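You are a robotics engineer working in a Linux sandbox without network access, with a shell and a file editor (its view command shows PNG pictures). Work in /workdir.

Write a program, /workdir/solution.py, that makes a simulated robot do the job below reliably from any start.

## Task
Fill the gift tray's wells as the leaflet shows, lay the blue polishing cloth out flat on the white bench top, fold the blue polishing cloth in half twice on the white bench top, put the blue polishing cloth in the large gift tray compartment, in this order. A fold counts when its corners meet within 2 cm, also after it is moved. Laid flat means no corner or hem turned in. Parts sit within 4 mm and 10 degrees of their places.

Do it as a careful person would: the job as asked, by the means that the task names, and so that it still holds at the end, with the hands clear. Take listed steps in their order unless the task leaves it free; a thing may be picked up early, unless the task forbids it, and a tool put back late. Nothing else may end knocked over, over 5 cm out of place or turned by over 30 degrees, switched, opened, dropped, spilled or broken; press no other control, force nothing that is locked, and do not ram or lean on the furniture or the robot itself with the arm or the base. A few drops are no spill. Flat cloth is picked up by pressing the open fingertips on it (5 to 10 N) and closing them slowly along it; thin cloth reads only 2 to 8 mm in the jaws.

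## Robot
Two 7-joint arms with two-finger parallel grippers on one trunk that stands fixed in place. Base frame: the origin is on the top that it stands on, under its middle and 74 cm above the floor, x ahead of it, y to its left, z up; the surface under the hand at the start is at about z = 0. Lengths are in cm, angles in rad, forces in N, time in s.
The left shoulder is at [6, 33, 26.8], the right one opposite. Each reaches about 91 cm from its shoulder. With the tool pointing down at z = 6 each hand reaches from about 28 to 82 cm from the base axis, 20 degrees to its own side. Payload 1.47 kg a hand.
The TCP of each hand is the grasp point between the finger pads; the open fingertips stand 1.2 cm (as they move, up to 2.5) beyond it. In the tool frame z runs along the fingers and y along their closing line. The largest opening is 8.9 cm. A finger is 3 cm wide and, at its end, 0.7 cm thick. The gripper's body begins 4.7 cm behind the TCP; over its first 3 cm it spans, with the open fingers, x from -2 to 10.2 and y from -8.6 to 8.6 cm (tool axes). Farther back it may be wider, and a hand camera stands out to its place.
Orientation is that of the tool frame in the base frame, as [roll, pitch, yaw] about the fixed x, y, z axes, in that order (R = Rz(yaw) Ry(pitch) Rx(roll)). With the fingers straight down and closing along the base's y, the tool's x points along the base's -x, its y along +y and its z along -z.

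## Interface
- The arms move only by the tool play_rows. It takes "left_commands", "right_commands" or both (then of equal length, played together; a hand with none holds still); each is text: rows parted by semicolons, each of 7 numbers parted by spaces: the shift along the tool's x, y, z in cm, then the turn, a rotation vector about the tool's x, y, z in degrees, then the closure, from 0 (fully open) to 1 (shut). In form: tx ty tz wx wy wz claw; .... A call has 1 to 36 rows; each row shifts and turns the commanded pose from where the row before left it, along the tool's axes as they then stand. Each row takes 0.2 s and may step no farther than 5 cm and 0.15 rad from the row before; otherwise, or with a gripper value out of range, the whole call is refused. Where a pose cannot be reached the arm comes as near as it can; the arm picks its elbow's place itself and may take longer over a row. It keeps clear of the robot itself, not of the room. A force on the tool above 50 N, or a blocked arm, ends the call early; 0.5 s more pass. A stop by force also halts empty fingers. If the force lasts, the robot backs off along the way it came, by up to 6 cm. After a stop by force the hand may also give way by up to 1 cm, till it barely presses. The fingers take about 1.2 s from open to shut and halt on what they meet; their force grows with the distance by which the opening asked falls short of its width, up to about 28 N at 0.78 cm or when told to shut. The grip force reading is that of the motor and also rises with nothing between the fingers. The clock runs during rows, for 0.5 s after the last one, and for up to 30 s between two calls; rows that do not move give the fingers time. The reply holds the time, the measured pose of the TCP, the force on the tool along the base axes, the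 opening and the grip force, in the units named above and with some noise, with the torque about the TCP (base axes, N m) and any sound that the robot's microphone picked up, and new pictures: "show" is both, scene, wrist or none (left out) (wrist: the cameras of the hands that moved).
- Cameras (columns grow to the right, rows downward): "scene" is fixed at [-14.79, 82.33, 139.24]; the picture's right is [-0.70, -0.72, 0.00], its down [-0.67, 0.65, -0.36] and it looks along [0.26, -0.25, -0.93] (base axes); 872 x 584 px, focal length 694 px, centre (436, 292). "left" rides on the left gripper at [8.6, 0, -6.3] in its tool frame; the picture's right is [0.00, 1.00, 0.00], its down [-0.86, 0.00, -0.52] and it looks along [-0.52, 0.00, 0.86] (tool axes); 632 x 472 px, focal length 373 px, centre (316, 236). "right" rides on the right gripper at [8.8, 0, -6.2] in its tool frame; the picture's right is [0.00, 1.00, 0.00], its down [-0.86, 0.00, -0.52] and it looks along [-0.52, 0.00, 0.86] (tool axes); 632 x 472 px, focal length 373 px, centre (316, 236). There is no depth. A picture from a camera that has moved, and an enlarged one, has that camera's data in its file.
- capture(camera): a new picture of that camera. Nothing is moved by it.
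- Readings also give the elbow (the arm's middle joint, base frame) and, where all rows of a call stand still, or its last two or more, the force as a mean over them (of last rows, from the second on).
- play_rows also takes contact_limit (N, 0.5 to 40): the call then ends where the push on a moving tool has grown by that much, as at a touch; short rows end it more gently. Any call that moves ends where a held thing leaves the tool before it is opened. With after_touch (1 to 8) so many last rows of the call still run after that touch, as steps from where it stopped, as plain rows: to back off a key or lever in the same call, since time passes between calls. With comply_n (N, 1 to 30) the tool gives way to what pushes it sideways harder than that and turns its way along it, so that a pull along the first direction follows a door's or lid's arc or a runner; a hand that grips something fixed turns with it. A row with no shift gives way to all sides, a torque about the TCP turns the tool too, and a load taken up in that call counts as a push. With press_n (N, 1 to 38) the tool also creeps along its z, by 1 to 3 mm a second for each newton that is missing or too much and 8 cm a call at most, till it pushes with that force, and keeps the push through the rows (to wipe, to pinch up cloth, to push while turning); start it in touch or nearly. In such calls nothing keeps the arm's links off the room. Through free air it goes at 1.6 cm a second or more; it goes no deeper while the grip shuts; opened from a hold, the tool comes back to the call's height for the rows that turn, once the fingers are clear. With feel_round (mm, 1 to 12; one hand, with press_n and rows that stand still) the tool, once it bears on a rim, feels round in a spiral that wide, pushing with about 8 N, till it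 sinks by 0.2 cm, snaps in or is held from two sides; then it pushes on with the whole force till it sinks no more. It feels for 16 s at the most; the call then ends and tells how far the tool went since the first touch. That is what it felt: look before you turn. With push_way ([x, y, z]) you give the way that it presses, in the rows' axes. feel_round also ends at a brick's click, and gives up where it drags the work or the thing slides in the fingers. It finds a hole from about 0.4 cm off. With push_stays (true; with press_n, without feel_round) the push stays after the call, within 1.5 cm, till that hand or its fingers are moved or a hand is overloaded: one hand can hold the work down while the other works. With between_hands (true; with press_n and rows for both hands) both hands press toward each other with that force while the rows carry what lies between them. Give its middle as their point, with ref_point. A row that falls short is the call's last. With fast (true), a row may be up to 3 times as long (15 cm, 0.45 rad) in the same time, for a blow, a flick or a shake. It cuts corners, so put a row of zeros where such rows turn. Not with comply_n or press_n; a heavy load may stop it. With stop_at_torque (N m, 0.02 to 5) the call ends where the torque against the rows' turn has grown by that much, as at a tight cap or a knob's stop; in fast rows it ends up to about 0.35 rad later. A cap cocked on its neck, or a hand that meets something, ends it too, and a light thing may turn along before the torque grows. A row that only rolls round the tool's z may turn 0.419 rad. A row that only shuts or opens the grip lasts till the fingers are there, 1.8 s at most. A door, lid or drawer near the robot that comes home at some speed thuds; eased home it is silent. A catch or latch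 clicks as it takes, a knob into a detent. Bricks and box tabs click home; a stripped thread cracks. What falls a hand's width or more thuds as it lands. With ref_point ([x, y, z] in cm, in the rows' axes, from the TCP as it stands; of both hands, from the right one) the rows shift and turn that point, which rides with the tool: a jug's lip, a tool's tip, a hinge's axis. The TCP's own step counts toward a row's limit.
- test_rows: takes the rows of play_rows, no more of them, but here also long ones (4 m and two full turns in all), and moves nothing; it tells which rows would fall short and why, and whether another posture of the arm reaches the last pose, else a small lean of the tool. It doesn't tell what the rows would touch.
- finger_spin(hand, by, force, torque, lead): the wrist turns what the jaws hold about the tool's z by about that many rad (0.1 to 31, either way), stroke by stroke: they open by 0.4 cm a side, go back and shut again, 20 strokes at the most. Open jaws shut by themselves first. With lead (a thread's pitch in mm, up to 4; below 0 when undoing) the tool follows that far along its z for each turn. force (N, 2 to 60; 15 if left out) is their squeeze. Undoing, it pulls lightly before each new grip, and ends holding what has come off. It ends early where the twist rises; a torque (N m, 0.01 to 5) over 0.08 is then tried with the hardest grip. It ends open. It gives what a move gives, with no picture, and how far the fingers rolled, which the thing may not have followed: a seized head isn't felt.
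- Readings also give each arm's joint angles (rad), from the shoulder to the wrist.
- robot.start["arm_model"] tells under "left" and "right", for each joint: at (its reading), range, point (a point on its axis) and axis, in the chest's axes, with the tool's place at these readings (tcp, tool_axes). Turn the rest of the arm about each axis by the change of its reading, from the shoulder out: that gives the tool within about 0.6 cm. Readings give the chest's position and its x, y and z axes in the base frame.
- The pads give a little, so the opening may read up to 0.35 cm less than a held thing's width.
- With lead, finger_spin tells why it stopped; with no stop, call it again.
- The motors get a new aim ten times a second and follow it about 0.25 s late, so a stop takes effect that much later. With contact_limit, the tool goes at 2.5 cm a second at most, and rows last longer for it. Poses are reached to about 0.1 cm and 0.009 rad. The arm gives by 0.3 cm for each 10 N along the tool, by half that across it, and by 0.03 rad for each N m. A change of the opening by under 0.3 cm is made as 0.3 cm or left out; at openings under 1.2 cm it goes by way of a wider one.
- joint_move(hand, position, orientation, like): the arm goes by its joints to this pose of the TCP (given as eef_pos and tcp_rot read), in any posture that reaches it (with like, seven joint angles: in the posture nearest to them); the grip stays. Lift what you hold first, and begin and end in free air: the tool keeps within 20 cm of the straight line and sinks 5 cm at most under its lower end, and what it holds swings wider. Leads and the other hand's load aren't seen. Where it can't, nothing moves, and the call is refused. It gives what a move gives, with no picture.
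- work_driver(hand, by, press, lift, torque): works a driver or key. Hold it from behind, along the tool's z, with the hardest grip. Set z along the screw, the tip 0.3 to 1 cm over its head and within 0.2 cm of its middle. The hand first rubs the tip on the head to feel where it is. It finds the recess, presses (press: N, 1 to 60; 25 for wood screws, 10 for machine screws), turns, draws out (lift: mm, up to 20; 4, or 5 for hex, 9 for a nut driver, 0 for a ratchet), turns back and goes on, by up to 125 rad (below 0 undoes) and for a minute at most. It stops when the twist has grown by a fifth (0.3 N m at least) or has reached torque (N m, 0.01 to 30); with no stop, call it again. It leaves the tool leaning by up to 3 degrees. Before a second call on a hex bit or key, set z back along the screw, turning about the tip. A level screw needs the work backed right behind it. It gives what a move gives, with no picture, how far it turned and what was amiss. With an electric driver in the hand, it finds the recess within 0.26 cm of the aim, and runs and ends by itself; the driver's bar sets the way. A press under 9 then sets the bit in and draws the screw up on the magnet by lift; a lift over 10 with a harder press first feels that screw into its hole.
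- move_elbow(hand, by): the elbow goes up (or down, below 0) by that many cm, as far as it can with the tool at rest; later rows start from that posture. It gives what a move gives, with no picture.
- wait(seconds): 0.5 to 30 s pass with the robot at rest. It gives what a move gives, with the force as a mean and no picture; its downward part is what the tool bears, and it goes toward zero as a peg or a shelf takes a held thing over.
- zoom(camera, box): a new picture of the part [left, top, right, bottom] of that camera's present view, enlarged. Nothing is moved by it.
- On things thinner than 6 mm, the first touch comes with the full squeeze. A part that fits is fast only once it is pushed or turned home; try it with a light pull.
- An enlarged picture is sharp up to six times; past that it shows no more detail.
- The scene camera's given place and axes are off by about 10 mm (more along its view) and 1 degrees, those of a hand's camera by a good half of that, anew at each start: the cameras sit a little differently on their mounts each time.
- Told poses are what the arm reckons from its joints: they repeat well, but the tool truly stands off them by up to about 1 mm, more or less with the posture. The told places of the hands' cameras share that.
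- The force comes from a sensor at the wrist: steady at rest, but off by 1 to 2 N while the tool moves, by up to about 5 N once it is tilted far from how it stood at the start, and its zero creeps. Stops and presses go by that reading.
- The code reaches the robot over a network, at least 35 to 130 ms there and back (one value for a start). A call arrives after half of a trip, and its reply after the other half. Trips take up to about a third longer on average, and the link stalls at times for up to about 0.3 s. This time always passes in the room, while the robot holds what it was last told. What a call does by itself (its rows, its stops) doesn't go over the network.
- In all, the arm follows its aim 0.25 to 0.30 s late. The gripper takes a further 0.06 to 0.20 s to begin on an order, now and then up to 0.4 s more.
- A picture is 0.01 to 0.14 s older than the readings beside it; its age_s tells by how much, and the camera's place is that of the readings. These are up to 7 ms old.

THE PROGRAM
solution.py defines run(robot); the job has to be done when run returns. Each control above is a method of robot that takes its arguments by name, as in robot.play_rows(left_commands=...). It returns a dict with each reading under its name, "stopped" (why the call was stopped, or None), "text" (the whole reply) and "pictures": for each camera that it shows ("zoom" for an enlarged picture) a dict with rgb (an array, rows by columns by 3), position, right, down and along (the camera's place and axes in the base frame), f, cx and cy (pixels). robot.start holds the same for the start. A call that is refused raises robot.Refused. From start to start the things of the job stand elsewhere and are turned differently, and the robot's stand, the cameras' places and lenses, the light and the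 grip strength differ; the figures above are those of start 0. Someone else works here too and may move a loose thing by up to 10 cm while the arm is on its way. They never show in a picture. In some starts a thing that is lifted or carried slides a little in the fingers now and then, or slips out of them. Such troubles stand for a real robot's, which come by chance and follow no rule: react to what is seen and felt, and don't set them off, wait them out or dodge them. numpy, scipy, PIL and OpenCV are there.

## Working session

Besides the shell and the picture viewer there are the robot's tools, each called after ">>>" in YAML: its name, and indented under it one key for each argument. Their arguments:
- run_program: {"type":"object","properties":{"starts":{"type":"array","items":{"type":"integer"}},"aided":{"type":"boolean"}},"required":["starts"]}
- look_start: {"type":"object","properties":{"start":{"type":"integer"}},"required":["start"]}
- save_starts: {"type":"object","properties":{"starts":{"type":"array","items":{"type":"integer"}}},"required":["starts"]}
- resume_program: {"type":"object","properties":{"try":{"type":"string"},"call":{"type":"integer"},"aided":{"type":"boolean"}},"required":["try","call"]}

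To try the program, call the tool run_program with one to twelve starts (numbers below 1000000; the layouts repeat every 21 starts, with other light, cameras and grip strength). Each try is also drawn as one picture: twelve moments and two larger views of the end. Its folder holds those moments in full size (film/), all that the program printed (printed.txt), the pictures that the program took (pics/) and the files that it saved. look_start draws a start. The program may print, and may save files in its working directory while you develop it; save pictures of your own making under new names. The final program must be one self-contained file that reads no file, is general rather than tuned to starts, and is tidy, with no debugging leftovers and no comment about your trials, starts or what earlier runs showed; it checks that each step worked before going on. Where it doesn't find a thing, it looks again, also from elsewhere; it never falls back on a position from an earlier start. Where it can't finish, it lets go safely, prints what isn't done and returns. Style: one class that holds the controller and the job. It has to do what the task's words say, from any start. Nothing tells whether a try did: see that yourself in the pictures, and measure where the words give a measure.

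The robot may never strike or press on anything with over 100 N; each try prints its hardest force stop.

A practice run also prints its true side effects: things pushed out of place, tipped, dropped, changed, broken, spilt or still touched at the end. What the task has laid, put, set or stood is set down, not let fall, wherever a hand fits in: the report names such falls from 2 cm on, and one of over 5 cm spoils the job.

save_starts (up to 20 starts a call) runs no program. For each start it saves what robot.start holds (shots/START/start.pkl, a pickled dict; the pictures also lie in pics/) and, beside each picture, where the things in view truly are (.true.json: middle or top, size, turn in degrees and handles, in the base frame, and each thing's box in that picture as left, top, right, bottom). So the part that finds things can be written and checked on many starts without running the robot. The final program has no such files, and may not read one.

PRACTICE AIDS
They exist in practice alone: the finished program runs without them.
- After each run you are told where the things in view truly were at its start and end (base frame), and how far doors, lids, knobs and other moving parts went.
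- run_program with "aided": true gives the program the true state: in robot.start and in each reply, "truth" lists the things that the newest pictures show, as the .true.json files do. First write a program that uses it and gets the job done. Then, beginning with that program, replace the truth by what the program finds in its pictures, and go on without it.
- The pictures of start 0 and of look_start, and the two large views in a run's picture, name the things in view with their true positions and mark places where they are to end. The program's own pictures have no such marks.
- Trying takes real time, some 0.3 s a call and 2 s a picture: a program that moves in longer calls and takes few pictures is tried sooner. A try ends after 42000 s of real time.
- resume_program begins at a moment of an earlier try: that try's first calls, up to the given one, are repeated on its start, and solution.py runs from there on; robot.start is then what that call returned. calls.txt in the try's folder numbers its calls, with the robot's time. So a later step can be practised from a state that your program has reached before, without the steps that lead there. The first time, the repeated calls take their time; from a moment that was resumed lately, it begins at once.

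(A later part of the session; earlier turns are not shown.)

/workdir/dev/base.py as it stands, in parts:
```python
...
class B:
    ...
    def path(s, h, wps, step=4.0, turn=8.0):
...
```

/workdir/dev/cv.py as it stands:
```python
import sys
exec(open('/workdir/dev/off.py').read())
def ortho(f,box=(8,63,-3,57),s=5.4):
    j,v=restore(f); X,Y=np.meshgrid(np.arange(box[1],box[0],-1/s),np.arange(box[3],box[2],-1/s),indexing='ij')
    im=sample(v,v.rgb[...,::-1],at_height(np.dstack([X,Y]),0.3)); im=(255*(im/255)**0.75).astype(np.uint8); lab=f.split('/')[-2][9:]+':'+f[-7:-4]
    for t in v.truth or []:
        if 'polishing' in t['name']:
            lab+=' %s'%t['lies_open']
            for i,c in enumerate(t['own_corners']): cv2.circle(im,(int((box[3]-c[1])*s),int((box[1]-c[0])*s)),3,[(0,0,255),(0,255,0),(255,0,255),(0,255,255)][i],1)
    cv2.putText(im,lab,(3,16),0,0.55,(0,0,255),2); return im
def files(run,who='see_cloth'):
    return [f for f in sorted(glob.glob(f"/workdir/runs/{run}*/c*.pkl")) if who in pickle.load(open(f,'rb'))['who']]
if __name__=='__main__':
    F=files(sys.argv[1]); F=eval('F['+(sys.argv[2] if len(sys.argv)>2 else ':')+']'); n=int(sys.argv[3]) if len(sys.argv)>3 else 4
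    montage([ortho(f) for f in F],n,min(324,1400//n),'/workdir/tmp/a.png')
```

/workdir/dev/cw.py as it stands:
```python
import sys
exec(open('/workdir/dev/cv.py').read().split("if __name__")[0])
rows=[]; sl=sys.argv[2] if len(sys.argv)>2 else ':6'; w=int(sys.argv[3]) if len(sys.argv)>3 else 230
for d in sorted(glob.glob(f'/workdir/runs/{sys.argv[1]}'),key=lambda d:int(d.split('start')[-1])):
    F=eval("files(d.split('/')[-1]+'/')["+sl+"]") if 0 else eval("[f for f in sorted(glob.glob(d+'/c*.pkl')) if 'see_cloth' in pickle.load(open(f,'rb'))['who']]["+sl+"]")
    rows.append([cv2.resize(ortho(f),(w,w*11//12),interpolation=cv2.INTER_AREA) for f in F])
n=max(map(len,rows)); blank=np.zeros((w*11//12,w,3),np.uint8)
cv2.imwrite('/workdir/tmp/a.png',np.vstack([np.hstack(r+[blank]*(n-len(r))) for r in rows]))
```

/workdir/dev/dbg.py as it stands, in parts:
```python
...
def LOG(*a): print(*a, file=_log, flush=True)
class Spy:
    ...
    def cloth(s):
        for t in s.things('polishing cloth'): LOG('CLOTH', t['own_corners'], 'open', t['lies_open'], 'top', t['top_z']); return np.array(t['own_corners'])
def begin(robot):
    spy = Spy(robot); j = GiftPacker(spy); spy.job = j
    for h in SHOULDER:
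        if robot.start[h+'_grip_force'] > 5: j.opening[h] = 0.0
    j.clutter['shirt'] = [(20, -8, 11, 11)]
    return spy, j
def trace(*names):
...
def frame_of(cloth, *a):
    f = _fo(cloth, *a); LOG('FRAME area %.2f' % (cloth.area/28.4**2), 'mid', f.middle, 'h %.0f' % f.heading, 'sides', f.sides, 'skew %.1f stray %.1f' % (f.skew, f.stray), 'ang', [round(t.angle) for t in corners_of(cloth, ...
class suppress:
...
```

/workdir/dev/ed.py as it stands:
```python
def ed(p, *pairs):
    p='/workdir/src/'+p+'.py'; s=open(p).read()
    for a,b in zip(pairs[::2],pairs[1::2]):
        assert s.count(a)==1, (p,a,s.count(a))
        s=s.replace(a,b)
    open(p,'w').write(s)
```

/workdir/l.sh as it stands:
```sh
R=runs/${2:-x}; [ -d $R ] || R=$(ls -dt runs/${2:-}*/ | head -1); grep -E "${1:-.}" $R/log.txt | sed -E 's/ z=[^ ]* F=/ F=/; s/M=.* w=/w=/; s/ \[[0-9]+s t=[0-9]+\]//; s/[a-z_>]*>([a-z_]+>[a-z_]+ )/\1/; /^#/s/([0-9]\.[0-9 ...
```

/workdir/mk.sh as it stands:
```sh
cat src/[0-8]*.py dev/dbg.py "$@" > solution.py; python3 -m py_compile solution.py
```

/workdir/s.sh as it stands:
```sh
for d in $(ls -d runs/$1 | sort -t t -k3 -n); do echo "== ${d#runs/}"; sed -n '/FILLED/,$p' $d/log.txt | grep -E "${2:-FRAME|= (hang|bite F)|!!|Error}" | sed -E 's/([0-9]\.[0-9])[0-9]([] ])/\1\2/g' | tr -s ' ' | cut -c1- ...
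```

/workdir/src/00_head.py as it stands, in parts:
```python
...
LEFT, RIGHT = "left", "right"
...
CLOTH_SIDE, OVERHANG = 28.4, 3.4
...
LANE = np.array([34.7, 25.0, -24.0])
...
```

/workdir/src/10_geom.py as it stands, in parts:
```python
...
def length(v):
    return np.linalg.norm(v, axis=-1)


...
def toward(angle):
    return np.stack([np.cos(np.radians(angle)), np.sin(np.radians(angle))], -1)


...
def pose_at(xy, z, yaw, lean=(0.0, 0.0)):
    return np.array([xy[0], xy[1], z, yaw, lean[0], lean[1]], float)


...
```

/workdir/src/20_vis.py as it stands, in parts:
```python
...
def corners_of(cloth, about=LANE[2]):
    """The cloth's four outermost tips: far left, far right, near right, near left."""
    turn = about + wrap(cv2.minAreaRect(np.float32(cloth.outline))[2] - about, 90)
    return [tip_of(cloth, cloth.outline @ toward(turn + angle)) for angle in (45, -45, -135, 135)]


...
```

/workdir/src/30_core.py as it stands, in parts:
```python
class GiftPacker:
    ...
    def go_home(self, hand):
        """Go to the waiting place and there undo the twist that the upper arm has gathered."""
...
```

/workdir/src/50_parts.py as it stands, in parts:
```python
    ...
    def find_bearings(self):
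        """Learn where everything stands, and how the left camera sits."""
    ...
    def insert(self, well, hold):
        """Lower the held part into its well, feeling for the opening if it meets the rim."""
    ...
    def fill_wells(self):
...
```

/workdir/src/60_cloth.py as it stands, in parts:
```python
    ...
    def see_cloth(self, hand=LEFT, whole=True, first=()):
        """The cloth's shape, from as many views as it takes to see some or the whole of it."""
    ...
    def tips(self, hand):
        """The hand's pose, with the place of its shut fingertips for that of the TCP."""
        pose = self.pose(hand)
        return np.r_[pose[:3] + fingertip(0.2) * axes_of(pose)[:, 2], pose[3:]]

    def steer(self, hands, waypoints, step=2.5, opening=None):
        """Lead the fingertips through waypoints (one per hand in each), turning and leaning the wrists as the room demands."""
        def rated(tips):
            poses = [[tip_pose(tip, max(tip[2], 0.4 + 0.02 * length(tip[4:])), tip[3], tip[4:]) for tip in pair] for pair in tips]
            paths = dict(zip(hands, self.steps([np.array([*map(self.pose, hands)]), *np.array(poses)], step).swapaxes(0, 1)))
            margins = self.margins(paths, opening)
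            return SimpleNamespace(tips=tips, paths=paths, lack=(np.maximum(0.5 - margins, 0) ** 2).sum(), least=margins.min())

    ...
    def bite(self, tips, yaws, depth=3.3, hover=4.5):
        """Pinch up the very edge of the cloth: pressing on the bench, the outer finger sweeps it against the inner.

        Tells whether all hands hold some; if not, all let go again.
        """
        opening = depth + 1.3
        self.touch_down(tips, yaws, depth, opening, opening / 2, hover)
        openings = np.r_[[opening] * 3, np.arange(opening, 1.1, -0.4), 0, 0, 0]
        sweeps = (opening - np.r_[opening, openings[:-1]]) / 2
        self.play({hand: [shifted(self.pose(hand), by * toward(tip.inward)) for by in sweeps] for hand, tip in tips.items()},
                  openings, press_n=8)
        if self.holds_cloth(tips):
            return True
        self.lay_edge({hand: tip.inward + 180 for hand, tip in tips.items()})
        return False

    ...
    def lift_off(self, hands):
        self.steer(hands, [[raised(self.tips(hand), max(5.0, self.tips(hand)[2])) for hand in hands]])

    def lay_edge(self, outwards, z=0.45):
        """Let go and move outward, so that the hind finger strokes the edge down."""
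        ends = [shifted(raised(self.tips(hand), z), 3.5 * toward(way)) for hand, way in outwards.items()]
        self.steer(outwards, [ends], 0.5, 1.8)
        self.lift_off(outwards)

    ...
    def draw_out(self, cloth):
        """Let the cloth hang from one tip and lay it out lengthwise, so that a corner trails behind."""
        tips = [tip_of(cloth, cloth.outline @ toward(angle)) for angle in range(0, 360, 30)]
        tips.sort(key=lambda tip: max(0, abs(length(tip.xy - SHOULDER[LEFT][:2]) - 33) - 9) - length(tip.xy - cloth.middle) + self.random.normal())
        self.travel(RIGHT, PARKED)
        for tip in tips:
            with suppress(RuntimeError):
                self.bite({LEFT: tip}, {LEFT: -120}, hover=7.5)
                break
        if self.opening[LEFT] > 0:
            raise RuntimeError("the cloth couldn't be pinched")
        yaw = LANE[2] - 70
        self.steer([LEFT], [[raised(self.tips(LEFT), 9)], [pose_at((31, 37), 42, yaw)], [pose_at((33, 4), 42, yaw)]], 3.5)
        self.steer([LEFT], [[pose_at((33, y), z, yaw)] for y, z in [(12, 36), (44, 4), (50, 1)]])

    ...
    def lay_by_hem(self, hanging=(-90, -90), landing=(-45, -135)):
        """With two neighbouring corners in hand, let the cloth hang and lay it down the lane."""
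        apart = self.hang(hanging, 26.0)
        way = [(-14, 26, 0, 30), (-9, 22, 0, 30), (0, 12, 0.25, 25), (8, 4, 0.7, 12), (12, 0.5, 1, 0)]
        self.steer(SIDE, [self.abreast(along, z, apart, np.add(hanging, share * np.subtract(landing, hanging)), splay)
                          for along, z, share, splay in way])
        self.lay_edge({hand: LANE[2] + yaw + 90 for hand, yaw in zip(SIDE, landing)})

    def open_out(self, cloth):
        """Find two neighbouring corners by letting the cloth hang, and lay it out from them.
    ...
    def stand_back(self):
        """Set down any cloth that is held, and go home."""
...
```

View /workdir/tmp/a.png

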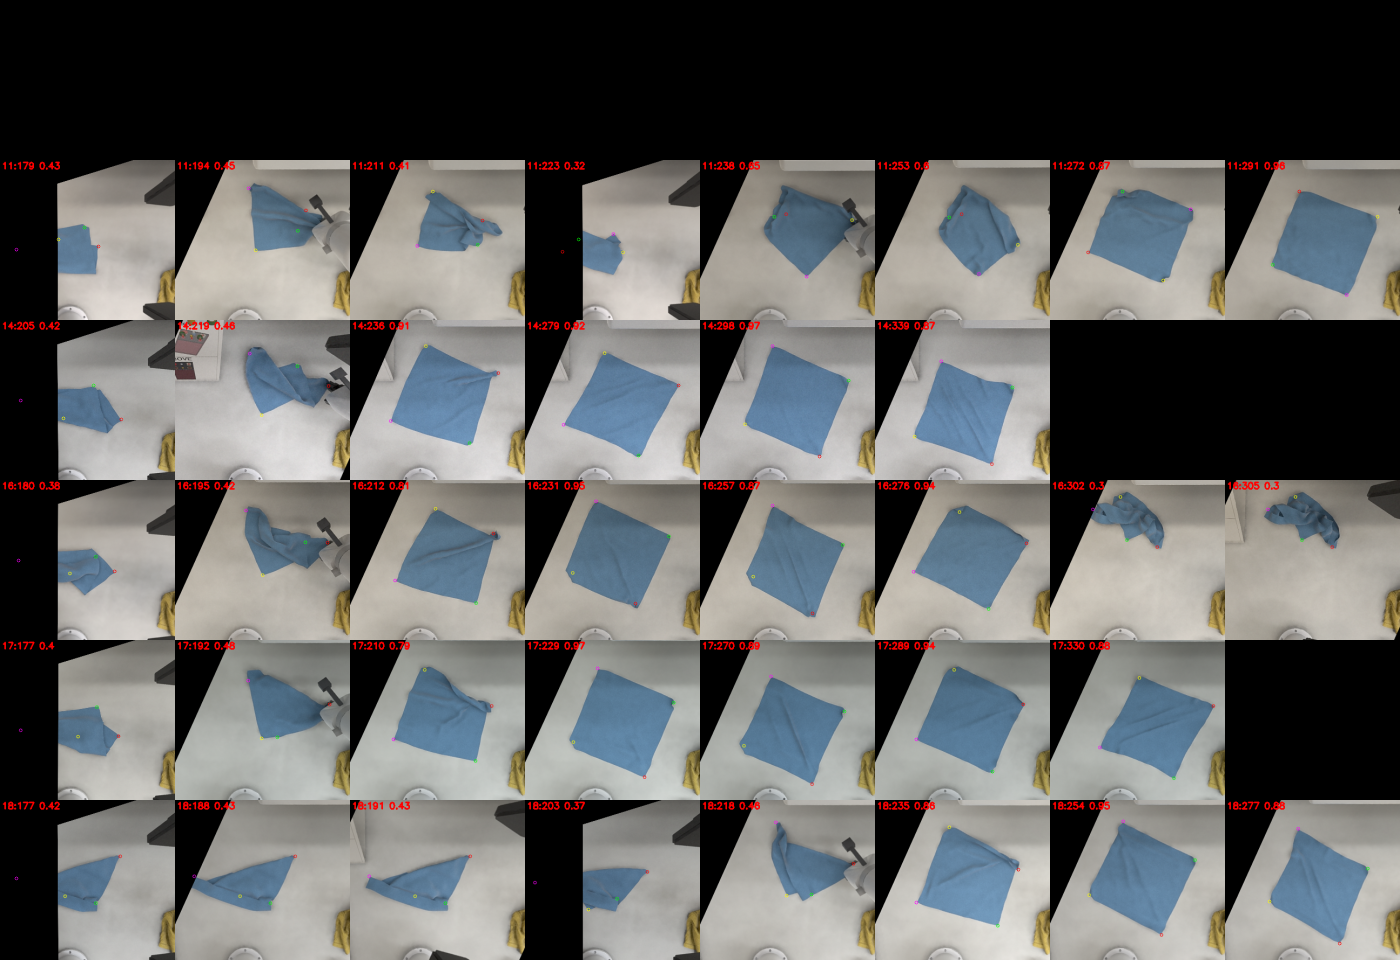

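```bash
cd /workdir && sh l.sh 'iron|CLOTH' 062_start17 | sed -n '4,36p'; echo; sh l.sh 'iron|CLOTH|stand_back' 062_start16 | tail -18; echo; sh l.sh '.' 062_start4 | grep -v 'cap \|survey' | tail -32 | head -22
```

```text
CLOTH [[40.3, 8.4, 0.1], [21.4, 14.0, 0.4], [28.8, 42.1, 0.5], [52.7, 31.3, 1.5]] open 0.79 top 2.5
CLOTH [[15.9, 15.9, 0.1], [41.5, 5.9, 1.1], [53.3, 32.1, 0.1], [28.0, 40.4, 0.1]] open 0.97 top 1.3
#232 put>touch_down r [ 20.2 17.7 3.4 112.1 0.1 -0.1] F=[ 0.6 -0.2 0.5] w=0.0
#233 put>touch_down r [ 20.3 17.7 2.5 112.2 -0.2 0.1] F=[0.7 0.2 0.9] w=0.0
#235 put>touch_down l [ 48. 29.2 3.1 -61.2 -24.4 -13.5] F=[ 0.4 0.6 -0.3] w=0.0
#236 put>touch_down l [ 48.1 29.2 2.4 -61.1 -24.8 -13.3] F=[-0.2 -0.3 0.5] w=0.0
#237 iron r [ 20.3 17.9 2.5 112.2 -0.3 -0.0] F=[ 0. -2.6 10.7] w=0.0
#238 iron l [ 54.0 32.6 2.4 -60.6 -24.6 -13.6] F=[-0.4 0.5 0.1] w=0.0
#239 lift_off>steer l [ 54.0 32.6 7.2 -60.7 -24.6 -13.5 ] F=[0.5 0.2 0. ] w=0.0
#241 put>touch_down l [ 48.0 29.0 3.0 -61.1 -24.5 -13.6] F=[0.5 0.2 0. ] w=0.0
#242 put>touch_down l [ 47.9 29.2 2.4 -61.1 -24.4 -13.6] F=[-0.1 0.1 1.1] w=0.0
#243 iron l [ 48.2 29.2 2.4 -60.9 -24.7 -13.5] F=[-2.7 0.1 11.4] w=0.0
#244 iron r [ 14.0 15.3 2.5 111.9 -0.4 -0.1] F=[3.5 0.6 4.4] w=0.0
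#245 lift_off>steer l [ 48.1 29.3 6.8 -61.1 -24.6 -13.3] F=[ 0.6 0.2 -0.1] w=0.0
#246 lift_off>steer r [ 13.7 15.0 7.1 112.1 -0.3 0.0] F=[ 0.5 -0.4 -0.5] w=0.0
#250 put>touch_down r [ 39.8 11.2 3.1 -156.0 -11.0 25.7] F=[-0.5 0.4 -0.3] w=0.0
#251 put>touch_down r [ 39.8 11.0 2.4 -156.2 -11.2 25.3] F=[-0.5 0.3 0.5] w=0.0
#253 put>touch_down l [ 29.3 37.3 3.4 -170.8 -0.0 0.0] F=[ 0. -0.4 0.1] w=0.0
#254 put>touch_down l [ 29.3 37.4 2.5 -170.8 -0.0 0.0] F=[-0.2 -0.3 1.1] w=0.0
#255 iron r [ 39.9 11.1 2.4 -156.2 -11.3 25.0] F=[-3.1 0.2 11.8] w=0.0
#256 iron l [ 28.1 44.2 2.5 -171.1 -0.0 0.2 ] F=[ 0.4 -3.2 4.1] w=0.0
#257 lift_off>steer l [ 28.0 44.3 7.4 -170.8 -0.0 0.0] F=[-0.1 -0.6 0.4] w=0.0
#259 put>touch_down l [ 29.3 37.4 3.3 -171. -0.0 0.0] F=[ 0.3 -0.4 0.2] w=0.0
#260 put>touch_down l [ 29.4 37.3 2.5 -170.4 -0.1 0.0] F=[-0.1 0. 0.6] w=0.0
#261 iron l [ 29.4 37.3 2.5 -170.4 -0.1 0.0] F=[ 0.4 -0.1 4.3] w=0.0
#262 iron r [ 42.6 4.7 2.5 -156.1 -11.2 25.3 ] F=[-0.6 -0.1 -0.4] w=0.0
#263 lift_off>steer l [ 29.2 37.3 7.1 -170.4 -0.1 0.0] F=[ 0. -0.1 0.1] w=0.0
#264 lift_off>steer r [ 42.1 4.4 7.0 -159.6 -23.0 21.5] F=[-1.1 -0.5 -0.6] w=0.0
CLOTH [[13.5, 18.5, 0.1], [38.5, 7.4, 0.9], [50.5, 32.6, 0.1], [26.6, 42.0, 0.1]] open 0.89 top 1.6
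CLOTH [[40.9, 6.2, 1.3], [17.7, 16.8, 0.6], [28.8, 42.8, 0.2], [52.7, 29.8, 1.8]] open 0.94 top 1.8
#292 put>touch_down r [ 21.5 18.8 3.4 116.2 -0.0 -0.1] F=[ 0.5 -0.4 -0.2] w=0.0
#293 put>touch_down r [ 21.6 18.7 2.5 115.7 -0.1 0.5 ] F=[ 0.2 -0.3 0.6] w=0.0
#295 put>touch_down l [ 48.1 28.5 3.1 -62.7 -24.6 -12.8] F=[ 0.5 0.7 -0.2] w=0.0

#283 put>touch_down l [ 48.6 27.7 2.5 120.4 -12.1 -7.1] F=[-0.1 0.4 0.3] w=0.0
#284 iron r [ 23.7 19.9 2.5 -72.6 13.0 3.9] F=[ 0.1 -1.9 11.5] w=0.0
#285 iron l [ 54.7 31.2 2.5 120.2 -11.9 -7.1] F=[-0.5 0.1 0.1] w=0.0
#286 lift_off>steer l [ 53.9 31.7 7.2 112.9 -31.2 0.8] F=[-0.4 0.8 -0.1] w=0.0
#288 put>touch_down l [ 49.2 28.0 3.4 120.1 0.0 0.2] F=[-0.3 -0.2 -0.5] w=0.0
#289 put>touch_down l [ 49.1 28.1 2.5 120.3 -0.0 0.1] F=[-0.3 0.3 0.4] w=0.0
#290 iron l [ 49.3 28.0 2.5 120.1 -0.2 0.0] F=[-2.9 0.6 11.4] w=0.0
#291 iron r [ 17.6 17.7 2.5 -73.3 12.6 3.9] F=[8.9 2.7 0.3] w=0.0
#292 lift_off>steer l [ 48.6 28.5 6.8 108.6 0.1 16.5] F=[-7.7 -2.4 -1.5] w=0.0
#293 lift_off>steer r [ 17.4 17.7 7.3 -73.1 12.7 3.7] F=[ 7.4 2.4 -0.6] w=0.0
#294 travel>move r [ 26.9 -3.8 26.0 -119.5 0.7 0.3] F=[-0.2 0.5 0.1] w=0.0
#295 travel>move l [ 31.9 57.9 23.9 -134.7 -0.1 -0.1] F=[ 0.2 0. -0.5] w=0.0
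#296 stand_back>go_home l [ 32.0 58.0 24.0 -134.9 -0.0 -0.1] F=[-0.2 0.1 -0.5] w=0.0
 !! SUPPRESSED no room for the right hand ['run', 'iron', 'put', 'touch_down', 'best_way']
#297 travel>move r [ 27.0 -3.9 26.0 -119.9 -0.2 0.3] F=[0. 0.4 0. ] w=0.0
#298 travel>move l [ 31.9 57.9 24. -135.0 -0.0 0.2] F=[ 0. 0.5 -0.6] w=0.0
CLOTH [[39.9, 20.3, 0.1], [42.3, 30.7, 0.1], [52.9, 42.3, 0.6], [57.2, 32.8, 2.3]] open 0.3 top 5.1
CLOTH [[39.9, 20.3, 0.1], [42.3, 30.7, 0.1], [52.9, 42.3, 0.6], [57.2, 32.8, 2.3]] open 0.3 top 5.1

#146 pick_up>grip l [ 31.4 54.1 3.6 -135.1 0.1 -0.2] F=[ 0.7 -0.2 0.2] w=3.81
#149 fill_wells>pick_up l [ 31.4 54.0 8.2 -135.0 -0.0 0.2] F=[0.8 0.1 0. ] w=2.89
 !! stopped in row 4 (left hand): the held thing left the tool; the commanded pose is now the measured one
#150 pick_up>grip l [ 31.4 54.0 8.1 -135.0 -0.0 0.2] F=[0.9 0.1 0. ] w=5.48
#151 pick_up>move l [ 31.4 54.0 8.1 -135.0 -0.0 0.2] F=[ 0.7 0.1 -0.1] w=5.48
#152 travel>move l [ 31.9 57.9 24.0 -135.1 0.0 -0.0] F=[ 0.3 -0.1 0.2] w=5.48
#153 travel>move l [ 22.0 69.9 32.1 0.2 -22. -0.1] F=[ 0.8 -0.6 0.3] w=8.88
#156 travel>move l [ 31.9 52. 33.9 -90.3 -0.1 -18.3] F=[ 0.6 -0.4 0.2] w=8.88
#159 travel>move l [ 19.9 82.7 33.9 -89.8 0.1 -17.8] F=[ 0.8 -0.6 0.2] w=8.88
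#162 travel>move l [ 16.9 61.1 32. 0.1 -22. 0.1] F=[ 0.5 -0.3 0.3] w=8.88
#165 travel>move l [ 27.0 42.8 33.9 -90.1 -0.1 -18.1] F=[ 0.7 -0.3 0.2] w=8.88
#168 travel>move l [ 15.1 73.9 33.9 -90.2 0.0 -18.1] F=[ 0.7 -0.3 0.3] w=8.88
#171 travel>move l [ 27.8 67.1 32.0 0.0 -22.2 -0. ] F=[ 0.8 -0.1 0.5] w=8.88
#174 travel>move l [ 38.0 48.9 34. -90.0 0.3 -17.9] F=[ 0.5 -0.5 0.1] w=8.88
#177 travel>move l [ 26.2 79.9 33.9 -90.2 -0.3 -17.8] F=[0.8 0.1 0.3] w=8.88
FAIL Traceback (most recent call last):
 File "solution.py", line 1308, in run
 try: f(robot)
 ~^^^^^^^
 File "solution.py", line 1344, in run
 j.find_bearings(); j.fill_wells(); j.go_home(LEFT); j.clutter.pop('cloth')
 ~~~~~~~~~~~~^^
```

```bash
cd /workdir && cat > dev/bs.py <<'E'
import re,sys,glob,numpy as np
for d in sorted(glob.glob('/workdir/runs/'+sys.argv[1]),key=lambda d:(d[:17],int(d.split('start')[-1]))):
    T=open(d+'/log.txt').read().split('FILLED')[-1].split('\n'); b={}; land={}; out=[]
    for l in T:
        m=re.match(r'#(\d+) \[.*?\] (\S+) ([lr]) \[(.*?)\] z=.*F=\[(.*?)\].* w=([\d.]+)',l)
        if m:
            n,who,h,p,F,w=m.groups(); p=np.array(p.split(),float)
            if who.endswith('bite'): b[h]=(w,float(F.split()[2]))
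            if who.endswith('lay_by_hem>steer') or who.endswith('fold>steer'): land[h]=(p,w)
        if l.startswith('CLOTH') and land:
            C=np.array(eval(l[6:l.index('open')]))
            for h,(p,w) in land.items():
                i=np.linalg.norm(C[:,:2]-p[:2],axis=1).argmin(); o=(C[i,:2]-p[:2])@[-np.sin(np.radians(p[3])),np.cos(np.radians(p[3]))]
                out.append(f'{h} c{i} w{b[h][0]}/{w} F{b[h][1]:.0f} out{o:.1f} z{C[i,2]}')
            out[-1]+=' |'; land={}
    print(d[14:],*out)
E
python3 dev/bs.py '06[12]_*'
```

```text
061_start0 l c3 w0.26/0.26 F9 out0.3 z1.0 r c0 w0.26/0.26 F9 out4.5 z0.7 | l c2 w0.16/0.16 F19 out2.7 z0.1 r c1 w0.26/0.26 F8 out1.7 z0.2 | l c3 w0.29/0.29 F4 out1.9 z1.7 r c0 w0.19/0.19 F11 out2.7 z0.1 |
061_start1 l c3 w0.24/0.2 F4 out0.8 z0.5 r c0 w0.16/0.16 F10 out3.0 z0.1 | l c2 w0.2/0.24 F9 out4.4 z1.2 r c1 w0.24/0.29 F8 out3.0 z0.4 | l c3 w0.24/0.24 F8 out1.7 z1.4 r c0 w0.2/0.2 F7 out4.2 z0.1 |
061_start2 l c3 w0.24/0.24 F9 out1.8 z0.6 r c0 w0.2/0.2 F8 out1.6 z0.1 | l c2 w0.2/0.27 F6 out5.1 z0.4 r c1 w0.24/0.24 F9 out0.7 z1.1 | l c3 w0.24/0.24 F6 out2.6 z1.2 r c0 w0.2/0.24 F8 out1.5 z0.3 |
061_start3 l c3 w0.23/0.23 F6 out-1.7 z2.1 r c0 w0.75/0.73 F8 out3.5 z0.1 | l c2 w0.16/0.21 F9 out2.4 z0.3 r c1 w0.21/0.21 F10 out4.7 z0.4 | l c3 w0.21/0.21 F12 out2.0 z1.3 r c0 w0.16/0.21 F10 out2.1 z1.7 |
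061_start4
061_start5 l c3 w0.23/0.23 F9 out0.3 z0.7 r c0 w0.29/0.29 F8 out3.0 z0.1 | l c2 w0.2/0.2 F2 out2.1 z1.3 r c1 w0.23/0.29 F10 out-1.6 z0.7 | l c3 w0.23/0.23 F8 out1.0 z1.6 r c0 w0.99/0.29 F8 out3.0 z1.3 |
062_start4
062_start11 l c3 w0.2/0.2 F8 out0.5 z1.7 r c0 w0.33/0.33 F9 out-4.2 z0.1 | l c1 w0.23/0.23 F8 out4.6 z3.1 r c2 w0.17/0.17 F6 out4.8 z1.5 | l c0 w0.17/0.17 F6 out1.8 z0.3 r c3 w0.23/0.23 F8 out5.4 z0.2 | l c1 w0.23/0.23 F7 out2.5 z1.4 r c2 w0.23/0.2 F7 out1.9 z1.3 |
062_start14 l c3 w0.24/0.32 F7 out2.6 z0.4 r c0 w0.15/0.2 F8 out1.1 z0.7 | l c2 w0.24/0.2 F8 out4.1 z0.1 r c1 w0.24/0.24 F9 out3.4 z0.1 |
062_start16 l c3 w0.24/0.24 F8 out1.5 z0.7 r c0 w0.21/0.15 F9 out0.2 z1.4 | l c2 w0.24/0.24 F6 out5.3 z0.1 r c1 w0.21/0.21 F9 out1.5 z1.1 | l c3 w0.27/0.27 F10 out0.3 z1.4 r c0 w0.36/0.33 F8 out3.0 z0.1 |
062_start17 l c3 w0.19/0.19 F17 out2.2 z1.5 r c0 w0.17/0.17 F10 out-0.3 z0.1 | l c2 w0.19/0.19 F12 out3.0 z0.1 r c1 w0.24/0.24 F8 out2.3 z1.1 | l c3 w0.29/0.29 F10 out1.5 z1.8 r c0 w0.29/0.24 F8 out1.7 z1.3 |
062_start18 l c3 w0.24/0.24 F4 out3.1 z1.0 r c0 w0.28/0.16 F7 out0.4 z0.1 | l c2 w0.28/0.16 F8 out5.1 z0.1 r c1 w0.2/0.2 F8 out2.2 z0.3 | l c3 w0.24/0.2 F8 out2.8 z1.1 r c0 w0.16/0.16 F8 out1.6 z0.9 |
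```

```bash
cd /workdir && python3 - <<'E'
import sys; sys.path.insert(0,'dev')
from ed import ed
s=open('src/60_cloth.py').read()
def cut(a,b): return s[s.index('    def '+a+'('):s.index('    def '+b+'(')]
ed('60_cloth',cut('iron','stand_back'),'',
"max(tip[2], 0.4 + 0.02 * length(tip[4:]))","max(tip[2], 0.2 + 0.025 * length(tip[4:]))",
cut('lay_edge','release'),'''    def lay_edge(self, outwards, z=0.2):
        """Let go, and let the hind finger tip the standing edge over outward and pat it down."""
        starts = [self.tips(hand) for hand in outwards]
        self.steer(outwards, [[pose_at(start[:2] + out * toward(way), z + up, start[3]) for start, way in zip(starts, outwards.values())]
                              for out, up in [(1.1, 1.4), (2.0, 1.0), (2.7, 0.0), (3.6, 0.0), (3.6, 1.0)]], 0.5, 2.8)
        self.lift_off(outwards)

''',
"(8, 4, 0.7, 12), (12, 0.5, 1, 0)]","*LANDING]",
"[pose_at((33, 4), 42, yaw)]","[pose_at((31, 5), 42, yaw)]","[[pose_at((33, y), z, yaw)]","[[pose_at((31, y), z, yaw)]")
E
cat > dev/e30.py <<'E'
def relay(j, cloth):
    left, right = corners_of(cloth)[:1:-1]
    if j.bite({LEFT: left, RIGHT: right}, {LEFT: LANE[2]-135, RIGHT: LANE[2]-45}): j.lay_by_hem()
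@guarded
def run(robot):
    global LANDING
    s, j = begin(robot); j.clutter = {}
    trace('hang', 'bite')
    j.find_bearings(); j.fill_wells(); j.go_home(LEFT); j.clutter.pop('cloth')
    high = j.tray[0] < 20
    LANDING = [(7, 6, 0.7, 18), (11, 2.5, 1, 15)] if high else [(8, 4, 0.7, 12), (12, 0.5, 1, 0)]
    LOG('FILLED', j.filled); LOG('!! high', high)
    for k in range(5):
        j.stand_back(); cloth = j.see_cloth(); frame_of(cloth); c = corners_of(cloth); left, right = c[:1:-1]
        if k == 4: break
        with suppress(RuntimeError):
            if cloth.area > 0.5*CLOTH_SIDE**2 and length(left.xy-right.xy) > 18: relay(j, cloth)
            else: j.open_out(cloth)
E
sh mk.sh dev/e30.py
```

```text
(no output)
```

>>> run_program:
  starts: [0,3,7,1,2,8]
  aided: true

```text
start 0: the program ran to its end; ended at 531 s after 284 calls; force stops 0; side effects: none; picture: runs/063_start0/film.png
truly, at the start (base frame, cm): gift tray middle [23.1, 80.3, 1.1], turned -88.0 degrees; napkin ring middle [45.9, 43.6, 1.4], turned -110.0 degrees; thimble middle [36.8, 26.2, 1.4], turned -66.0 degrees; napkin ring middle [30.1, 62.7, 1.4], turned -126.0 degrees; pill pot middle [29.4, 32.3, 1.6], turned -116.0 degrees; polish phial middle [34.5, 46.4, 2.6], turned -54.0 degrees; brooch mount middle [10.3, 95.4, 1.3], turned -62.0 degrees; blue polishing cloth middle [19.5, 44.7, 1.6], its own corners [[13.7, 49.4, 0.1], [9.6, 43.4, 1.0], [29.2, 41.0, 0.1], [22.7, 53.4, 0.1]], 26% lying open; white bench top top [29.6, 19.2, 0.0], turned -90.0 degrees; large gift tray compartment top [16.8, 80.1, 0.4], turned -88.0 degrees; yellow t-shirt middle [19.9, -7.1, 3.2], its own corners (two of the hem, then the upper outer ends) [[12.0, -7.5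, 0.1], [19.2, -6.7, 0.1], [24.8, -16.9, 0.1], [14.4, 0.6, 0.1]], the middle of its top edge [28.3, -9.3, 0.5], 20% lying open
truly, at the end (base frame, cm): gift tray middle [23.1, 80.3, 1.1], turned -88.0 degrees; napkin ring middle [29.9, 74.1, 1.9], turned -110.0 degrees; thimble middle [29.7, 80.5, 1.9], turned -66.0 degrees; napkin ring middle [29.5, 87.0, 1.9], turned -146.0 degrees; pill pot middle [35.5, 87.2, 2.1], turned -120.0 degrees; polish phial middle [35.9, 80.8, 3.1], turned -54.0 degrees; brooch mount middle [36.0, 74.4, 1.8], turned -88.0 degrees; blue polishing cloth middle [36.0, 22.9, 0.1], its own corners [[16.4, 17.6, 0.1], [30.0, 42.2, 0.1], [55.5, 28.7, 0.8], [40.6, 6.4, 1.6]], 99% lying open; white bench top top [29.6, 19.2, 0.0], turned -90.0 degrees; large gift tray compartment top [16.9, 80.1, 0.4], turned -88.0 degrees; yellow t-shirt middle [19.9, -7.1, 3.2], its own corners (two of the hem, then the upper outer ends) [[12.0, -7.5, 0.1], [19.2, -6.7, 0.1], [24.8, -16.9, 0.1], [14.4, 0.6, 0.1]], the middle of its top edge [28.3, -9.3, 0.5], 20% lying open; leaflet middle [52.0, 72.0, 13.3], turned -88.0 degrees

start 3: the program ran to its end; ended at 522 s after 273 calls; force stops 0; side effects: none; picture: runs/063_start3/film.png
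truly, at the start (base frame, cm): gift tray middle [24.7, 80.4, 1.1], turned -92.0 degrees; napkin ring middle [38.3, 51.7, 1.4], turned -97.0 degrees; thimble middle [38.3, 28.3, 1.4], turned -91.0 degrees; napkin ring middle [34.8, 64.2, 1.4], turned -72.0 degrees; pill pot middle [27.7, 32.5, 1.6], turned -110.0 degrees; polish phial middle [28.1, 52.6, 2.6], turned -91.0 degrees; brooch mount middle [4.1, 95.1, 1.3], turned -110.0 degrees; blue polishing cloth middle [19.5, 44.7, 1.6], its own corners [[13.6, 49.4, 0.1], [9.6, 43.4, 1.0], [29.2, 41.0, 0.1], [22.7, 53.4, 0.1]], 26% lying open; white bench top top [29.6, 19.2, 0.0], turned -90.0 degrees; large gift tray compartment top [18.5, 80.6, 0.4], turned -92.0 degrees; yellow t-shirt middle [19.9, -7.1, 3.2], its own corners (two of the hem, then the upper outer ends) [[12.0, -7.5, 0.1], [19.2, -6.7, 0.1], [24.8, -16.9, 0.1], [14.4, 0.6, 0.1]], the middle of its top edge [28.3, -9.3, 0.5], 20% lying open
truly, at the end (base frame, cm): gift tray middle [24.8, 80.4, 1.1], turned -92.0 degrees; napkin ring middle [31.5, 86.6, 1.9], turned -126.0 degrees; thimble middle [31.3, 80.2, 1.9], turned -105.0 degrees; napkin ring middle [31.2, 73.8, 1.9], turned -87.0 degrees; pill pot middle [37.6, 86.5, 2.1], turned -111.0 degrees; polish phial middle [37.5, 80.0, 3.1], turned -91.0 degrees; brooch mount middle [37.3, 73.7, 1.8], turned -92.0 degrees; blue polishing cloth middle [34.8, 23.1, 0.1], its own corners [[15.7, 14.9, 0.2], [28.0, 39.6, 0.1], [53.4, 31.0, 0.1], [41.2, 8.4, 1.0]], 98% lying open; white bench top top [29.6, 19.2, 0.0], turned -90.0 degrees; large gift tray compartment top [18.5, 80.6, 0.4], turned -92.0 degrees; yellow t-shirt middle [19.9, -7.1, 3.2], its own corners (two of the hem, then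 the upper outer ends) [[12.0, -7.5, 0.1], [19.2, -6.7, 0.1], [24.8, -16.9, 0.1], [14.4, 0.6, 0.1]], the middle of its top edge [28.3, -9.3, 0.5], 20% lying open; leaflet middle [53.0, 70.0, 13.3], turned -90.0 degrees

start 7: the program ran to its end; ended at 545 s after 285 calls; force stops 0; side effects: none; picture: runs/063_start7/film.png
truly, at the start (base frame, cm): gift tray middle [20.7, 79.8, 1.1], turned -89.0 degrees; napkin ring middle [35.0, 50.7, 1.4], turned -63.0 degrees; thimble middle [33.5, 27.1, 1.4], turned -67.0 degrees; napkin ring middle [31.0, 58.5, 1.4], turned -74.0 degrees; pill pot middle [44.1, 35.2, 1.6], turned -71.0 degrees; polish phial middle [38.5, 59.9, 2.6], turned -85.0 degrees; brooch mount middle [5.3, 96.3, 1.3], turned -58.0 degrees; blue polishing cloth middle [19.5, 44.7, 1.6], its own corners [[13.7, 49.4, 0.1], [9.6, 43.4, 1.0], [29.2, 41.0, 0.1], [22.7, 53.4, 0.1]], 26% lying open; white bench top top [29.6, 19.2, 0.0], turned -90.0 degrees; large gift tray compartment top [14.4, 79.7, 0.4], turned -89.0 degrees; yellow t-shirt middle [19.9, -7.1, 3.2], its own corners (two of the hem, then the upper outer ends) [[12.0, -7.5, 0.1], [19.2, -6.7, 0.1], [24.8, -16.9, 0.1], [14.4, 0.6, 0.1]], the middle of its top edge [28.3, -9.3, 0.5], 20% lying open
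truly, at the end (base frame, cm): gift tray middle [20.7, 79.7, 1.1], turned -89.0 degrees; blue polishing cloth middle [36.4, 22.5, 0.1], its own corners [[27.1, 40.3, 0.1], [51.3, 30.8, 0.8], [45.6, 4.8, 0.3], [18.0, 13.1, 0.1]], 98% lying open; white bench top top [29.6, 19.2, 0.0], turned -90.0 degrees; yellow t-shirt middle [19.9, -7.1, 3.2], its own corners (two of the hem, then the upper outer ends) [[12.0, -7.5, 0.1], [19.2, -6.7, 0.1], [24.8, -16.9, 0.1], [14.4, 0.6, 0.1]], the middle of its top edge [28.3, -9.3, 0.5], 20% lying open; leaflet middle [52.7, 68.6, 13.3], turned -90.0 degrees

start 1: the program ran to its end; ended at 555 s after 304 calls; force stops 0; side effects: none; picture: runs/063_start1/film.png
truly, at the start (base frame, cm): gift tray middle [14.2, 76.0, 1.1], turned -89.0 degrees; napkin ring middle [31.1, 48.4, 1.4], turned -72.0 degrees; thimble middle [28.2, 27.5, 1.4], turned -91.0 degrees; napkin ring middle [27.9, 58.0, 1.4], turned -84.0 degrees; pill pot middle [35.2, 41.5, 1.6], turned -100.0 degrees; polish phial middle [37.7, 49.7, 2.6], turned -80.0 degrees; brooch mount middle [17.9, 93.6, 1.3], turned -98.0 degrees; blue polishing cloth middle [19.5, 44.7, 1.6], its own corners [[13.6, 49.4, 0.1], [9.6, 43.4, 1.0], [29.2, 41.0, 0.1], [22.7, 53.4, 0.1]], 26% lying open; white bench top top [29.6, 19.2, 0.0], turned -90.0 degrees; large gift tray compartment top [8.0, 75.9, 0.4], turned -89.0 degrees; yellow t-shirt middle [19.9, -7.1, 3.2], its own corners (two of the hem, then the upper outer ends) [[12.0, -7.5, 0.1], [19.2, -6.7, 0.1], [24.8, -16.9, 0.1], [14.4, 0.6, 0.1]], the middle of its top edge [28.3, -9.3, 0.5], 20% lying open
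truly, at the end (base frame, cm): gift tray middle [14.2, 76.0, 1.1], turned -89.0 degrees; blue polishing cloth middle [34.1, 24.4, 0.1], its own corners [[17.5, 15.8, 0.1], [41.5, 7.5, 1.5], [53.0, 31.6, 0.1], [27.9, 40.0, 0.1]], 97% lying open; white bench top top [29.6, 19.2, 0.0], turned -90.0 degrees; yellow t-shirt middle [19.9, -7.1, 3.2], its own corners (two of the hem, then the upper outer ends) [[12.0, -7.5, 0.1], [19.2, -6.7, 0.1], [24.8, -16.9, 0.1], [14.4, 0.6, 0.1]], the middle of its top edge [28.3, -9.3, 0.5], 20% lying open; leaflet middle [52.2, 75.8, 13.3], turned -93.0 degrees

start 2: the program ran to its end; ended at 620 s after 315 calls; force stops 0; side effects: none; picture: runs/063_start2/film.png
truly, at the start (base frame, cm): gift tray middle [16.7, 78.7, 1.1], turned -90.0 degrees; napkin ring middle [36.5, 51.2, 1.4], turned -115.0 degrees; thimble middle [41.9, 33.0, 1.4], turned -81.0 degrees; napkin ring middle [31.8, 61.0, 1.4], turned -109.0 degrees; pill pot middle [33.7, 41.7, 1.6], turned -77.0 degrees; polish phial middle [24.8, 63.9, 2.6], turned -66.0 degrees; brooch mount middle [17.0, 93.6, 1.3], turned -89.0 degrees; blue polishing cloth middle [19.5, 44.7, 1.6], its own corners [[13.6, 49.4, 0.1], [9.6, 43.4, 1.0], [29.2, 41.0, 0.1], [22.7, 53.4, 0.1]], 26% lying open; white bench top top [29.6, 19.2, 0.0], turned -90.0 degrees; large gift tray compartment top [10.5, 78.7, 0.4], turned -90.0 degrees; yellow t-shirt middle [19.9, -7.1, 3.2], its own corners (two of the hem, then the upper outer ends) [[12.0, -7.5, 0.1], [19.2, -6.7, 0.1], [24.8, -16.9, 0.1], [14.4, 0.6, 0.1]], the middle of its top edge [28.3, -9.3, 0.5], 20% lying open
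truly, at the end (base frame, cm): gift tray middle [16.7, 78.6, 1.1], turned -90.0 degrees; napkin ring middle [23.3, 72.2, 1.9], turned -130.0 degrees; thimble middle [23.3, 78.6, 1.9], turned -95.0 degrees; napkin ring middle [23.2, 84.9, 1.9], turned -124.0 degrees; pill pot middle [29.4, 85.0, 2.1], turned -122.0 degrees; polish phial middle [29.5, 78.6, 3.1], turned -66.0 degrees; brooch mount middle [29.4, 72.2, 1.8], turned -90.0 degrees; blue polishing cloth middle [37.4, 23.6, 0.5], its own corners [[37.6, 6.7, 0.1], [22.9, 16.3, 1.3], [31.5, 42.0, 0.1], [50.0, 28.3, 0.1]], 69% lying open; white bench top top [29.6, 19.2, 0.0], turned -90.0 degrees; large gift tray compartment top [10.5, 78.6, 0.4], turned -90.0 degrees; yellow t-shirt middle [19.9, -7.1, 3.2], its own corners (two of the hem, then the upper outer ends) [[12.0, -7.5, 0.1], [19.2, -6.7, 0.1], [24.8, -16.9, 0.1], [14.4, 0.6, 0.1]], the middle of its top edge [28.3, -9.3, 0.5], 20% lying open; leaflet middle [51.7, 72.5, 13.3], turned -93.0 degrees

start 8: the program ran to its end; ended at 447 s after 254 calls; force stops 0; side effects: none; picture: runs/063_start8/film.png
truly, at the start (base frame, cm): gift tray middle [14.2, 80.4, 1.1], turned -94.0 degrees; napkin ring middle [25.6, 55.0, 1.4], turned -91.0 degrees; thimble middle [38.7, 29.5, 1.4], turned -56.0 degrees; napkin ring middle [37.0, 64.5, 1.4], turned -52.0 degrees; pill pot middle [31.5, 32.2, 1.6], turned -99.0 degrees; polish phial middle [35.2, 48.3, 2.6], turned -126.0 degrees; brooch mount middle [14.2, 96.0, 1.3], turned -99.0 degrees; blue polishing cloth middle [19.5, 44.7, 1.6], its own corners [[13.7, 49.4, 0.1], [9.6, 43.4, 1.0], [29.2, 41.0, 0.1], [22.7, 53.4, 0.1]], 26% lying open; white bench top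 top [29.6, 19.2, 0.0], turned -90.0 degrees; large gift tray compartment top [8.0, 80.9, 0.4], turned -94.0 degrees; yellow t-shirt middle [19.9, -7.1, 3.2], its own corners (two of the hem, then the upper outer ends) [[12.0, -7.5, 0.1], [19.2, -6.7, 0.1], [24.8, -16.9, 0.1], [14.4, 0.6, 0.1]], the middle of its top edge [28.3, -9.3, 0.5], 20% lying open
truly, at the end (base frame, cm): gift tray middle [14.3, 80.4, 1.1], turned -94.0 degrees; napkin ring middle [21.4, 86.3, 1.9], turned -115.0 degrees; thimble middle [20.9, 79.9, 1.9], turned -71.0 degrees; napkin ring middle [20.4, 73.5, 1.9], turned -66.0 degrees; pill pot middle [27.4, 85.8, 2.1], turned 126.0 degrees; polish phial middle [27.0, 79.5, 3.1], turned -126.0 degrees; brooch mount middle [26.5, 73.0, 1.8], turned -94.0 degrees; blue polishing cloth middle [33.6, 21.5, 0.7], its own corners [[19.8, 16.3, 0.1], [34.2, 13.5, 2.6], [51.2, 28.2, 1.0], [23.6, 37.2, 0.1]], 68% lying open; white bench top top [29.6, 19.2, 0.0], turned -90.0 degrees; large gift tray compartment top [8.0, 80.9, 0.4], turned -94.0 degrees; yellow t-shirt middle [19.9, -7.1, 3.2], its own corners (two of the hem, then the upper outer ends) [[12.0, -7.5, 0.1], [19.2, -6.7, 0.1], [24.8, -16.9, 0.1], [14.4, 0.6, 0.1]], the middle of its top edge [28.3, -9.3, 0.5], 20% lying open; leaflet middle [51.9, 72.7, 13.3], turned -87.0 degrees
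```

```bash
cd /workdir && python3 dev/cw.py '063_*' 3:9 280; sh s.sh '063_*' '= bite F|!!|Error'; python3 dev/bs.py '063_*'
```

```text
== 063_start0
!! high False
== 063_start1
!! high True
== 063_start2
!! high True
 = bite False 
 !! right hand OOR: row 8 (row 8: the arm would meet the other arm; short by 0.9 cm and 0.017 rad)
 !! SUPPRESSED the cloth slipped out of the fingers ['run', 'relay', 'lay_by_hem', 'g', 'hang']
== 063_start3
!! high False
== 063_start7
!! high False
 !! SUPPRESSED no room for the right hand ['run', 'open_out', 'take_trailing_corner', 'g', 'bite', 'touch_down', 'best_way']
 = bite False 
== 063_start8
!! high True
 !! SUPPRESSED no room for the left hand ['run', 'relay', 'g', 'bite', 'touch_down', 'best_way']
 !! SUPPRESSED no room for the left hand ['run', 'relay', 'g', 'bite', 'touch_down', 'best_way']
063_start0 l c1 w0.19/0.19 F4 out1.9 z0.9 r c0 w0.19/0.19 F8 out3.3 z0.1 | l c2 w0.19/0.26 F4 out3.8 z0.1 r c3 w0.19/0.19 F8 out0.8 z1.2 | l c1 w0.19/0.19 F8 out0.9 z0.9 r c0 w0.19/0.19 F7 out3.1 z1.3 | l c2 w0.19/0.26 F8 out3.7 z0.8 r c3 w0.26/0.26 F8 out1.3 z1.6 |
063_start1 l c3 w0.24/0.24 F11 out2.5 z1.0 r c0 w0.2/0.2 F8 out-0.5 z0.1 | l c2 w0.24/0.2 F7 out2.4 z1.0 r c1 w0.24/0.2 F8 out3.3 z0.7 | l c3 w0.24/0.24 F7 out1.6 z1.6 r c0 w0.2/0.2 F9 out2.9 z1.2 | l c2 w0.16/0.16 F10 out2.8 z0.1 r c1 w0.2/0.2 F8 out1.9 z1.5 |
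063_start2 l c3 w0.24/0.24 F8 out0.9 z2.2 r c1 w0.27/0.2 F9 out1.7 z1.1 | l c2 w0.24/0.24 F15 out2.7 z0.5 r c1 w0.32/0.2 F8 out0.1 z0.1 | l c3 w0.27/0.27 F7 out-1.2 z0.1 r c0 w0.2/0.2 F9 out1.3 z0.1 |
063_start3 l c1 w0.21/0.21 F13 out0.0 z1.3 r c0 w0.16/0.16 F8 out3.7 z3.0 | l c2 w0.21/0.21 F7 out3.3 z0.1 r c3 w0.23/0.23 F8 out2.5 z1.0 | l c1 w0.21/0.23 F9 out1.4 z1.0 r c0 w0.21/0.23 F9 out3.6 z0.3 | l c2 w0.21/0.23 F9 out2.8 z0.1 r c3 w0.29/0.29 F8 out0.9 z1.0 |
063_start7 l c1 w0.92/0.24 F5 out1.7 z1.4 r c3 w0.68/0.2 F10 out5.7 z0.6 | l c0 w0.2/0.2 F10 out2.7 z0.8 r c3 w0.82/0.2 F9 out4.0 z0.2 | l c1 w0.2/0.2 F9 out0.6 z0.8 r c2 w0.2/0.2 F9 out4.6 z0.3 |
063_start8 l c3 w0.15/0.15 F9 out2.6 z0.1 r c0 w0.15/0.15 F8 out1.3 z0.9 | l c2 w0.2/0.2 F8 out2.4 z1.0 r c1 w0.25/0.25 F8 out-3.5 z2.6 |
```

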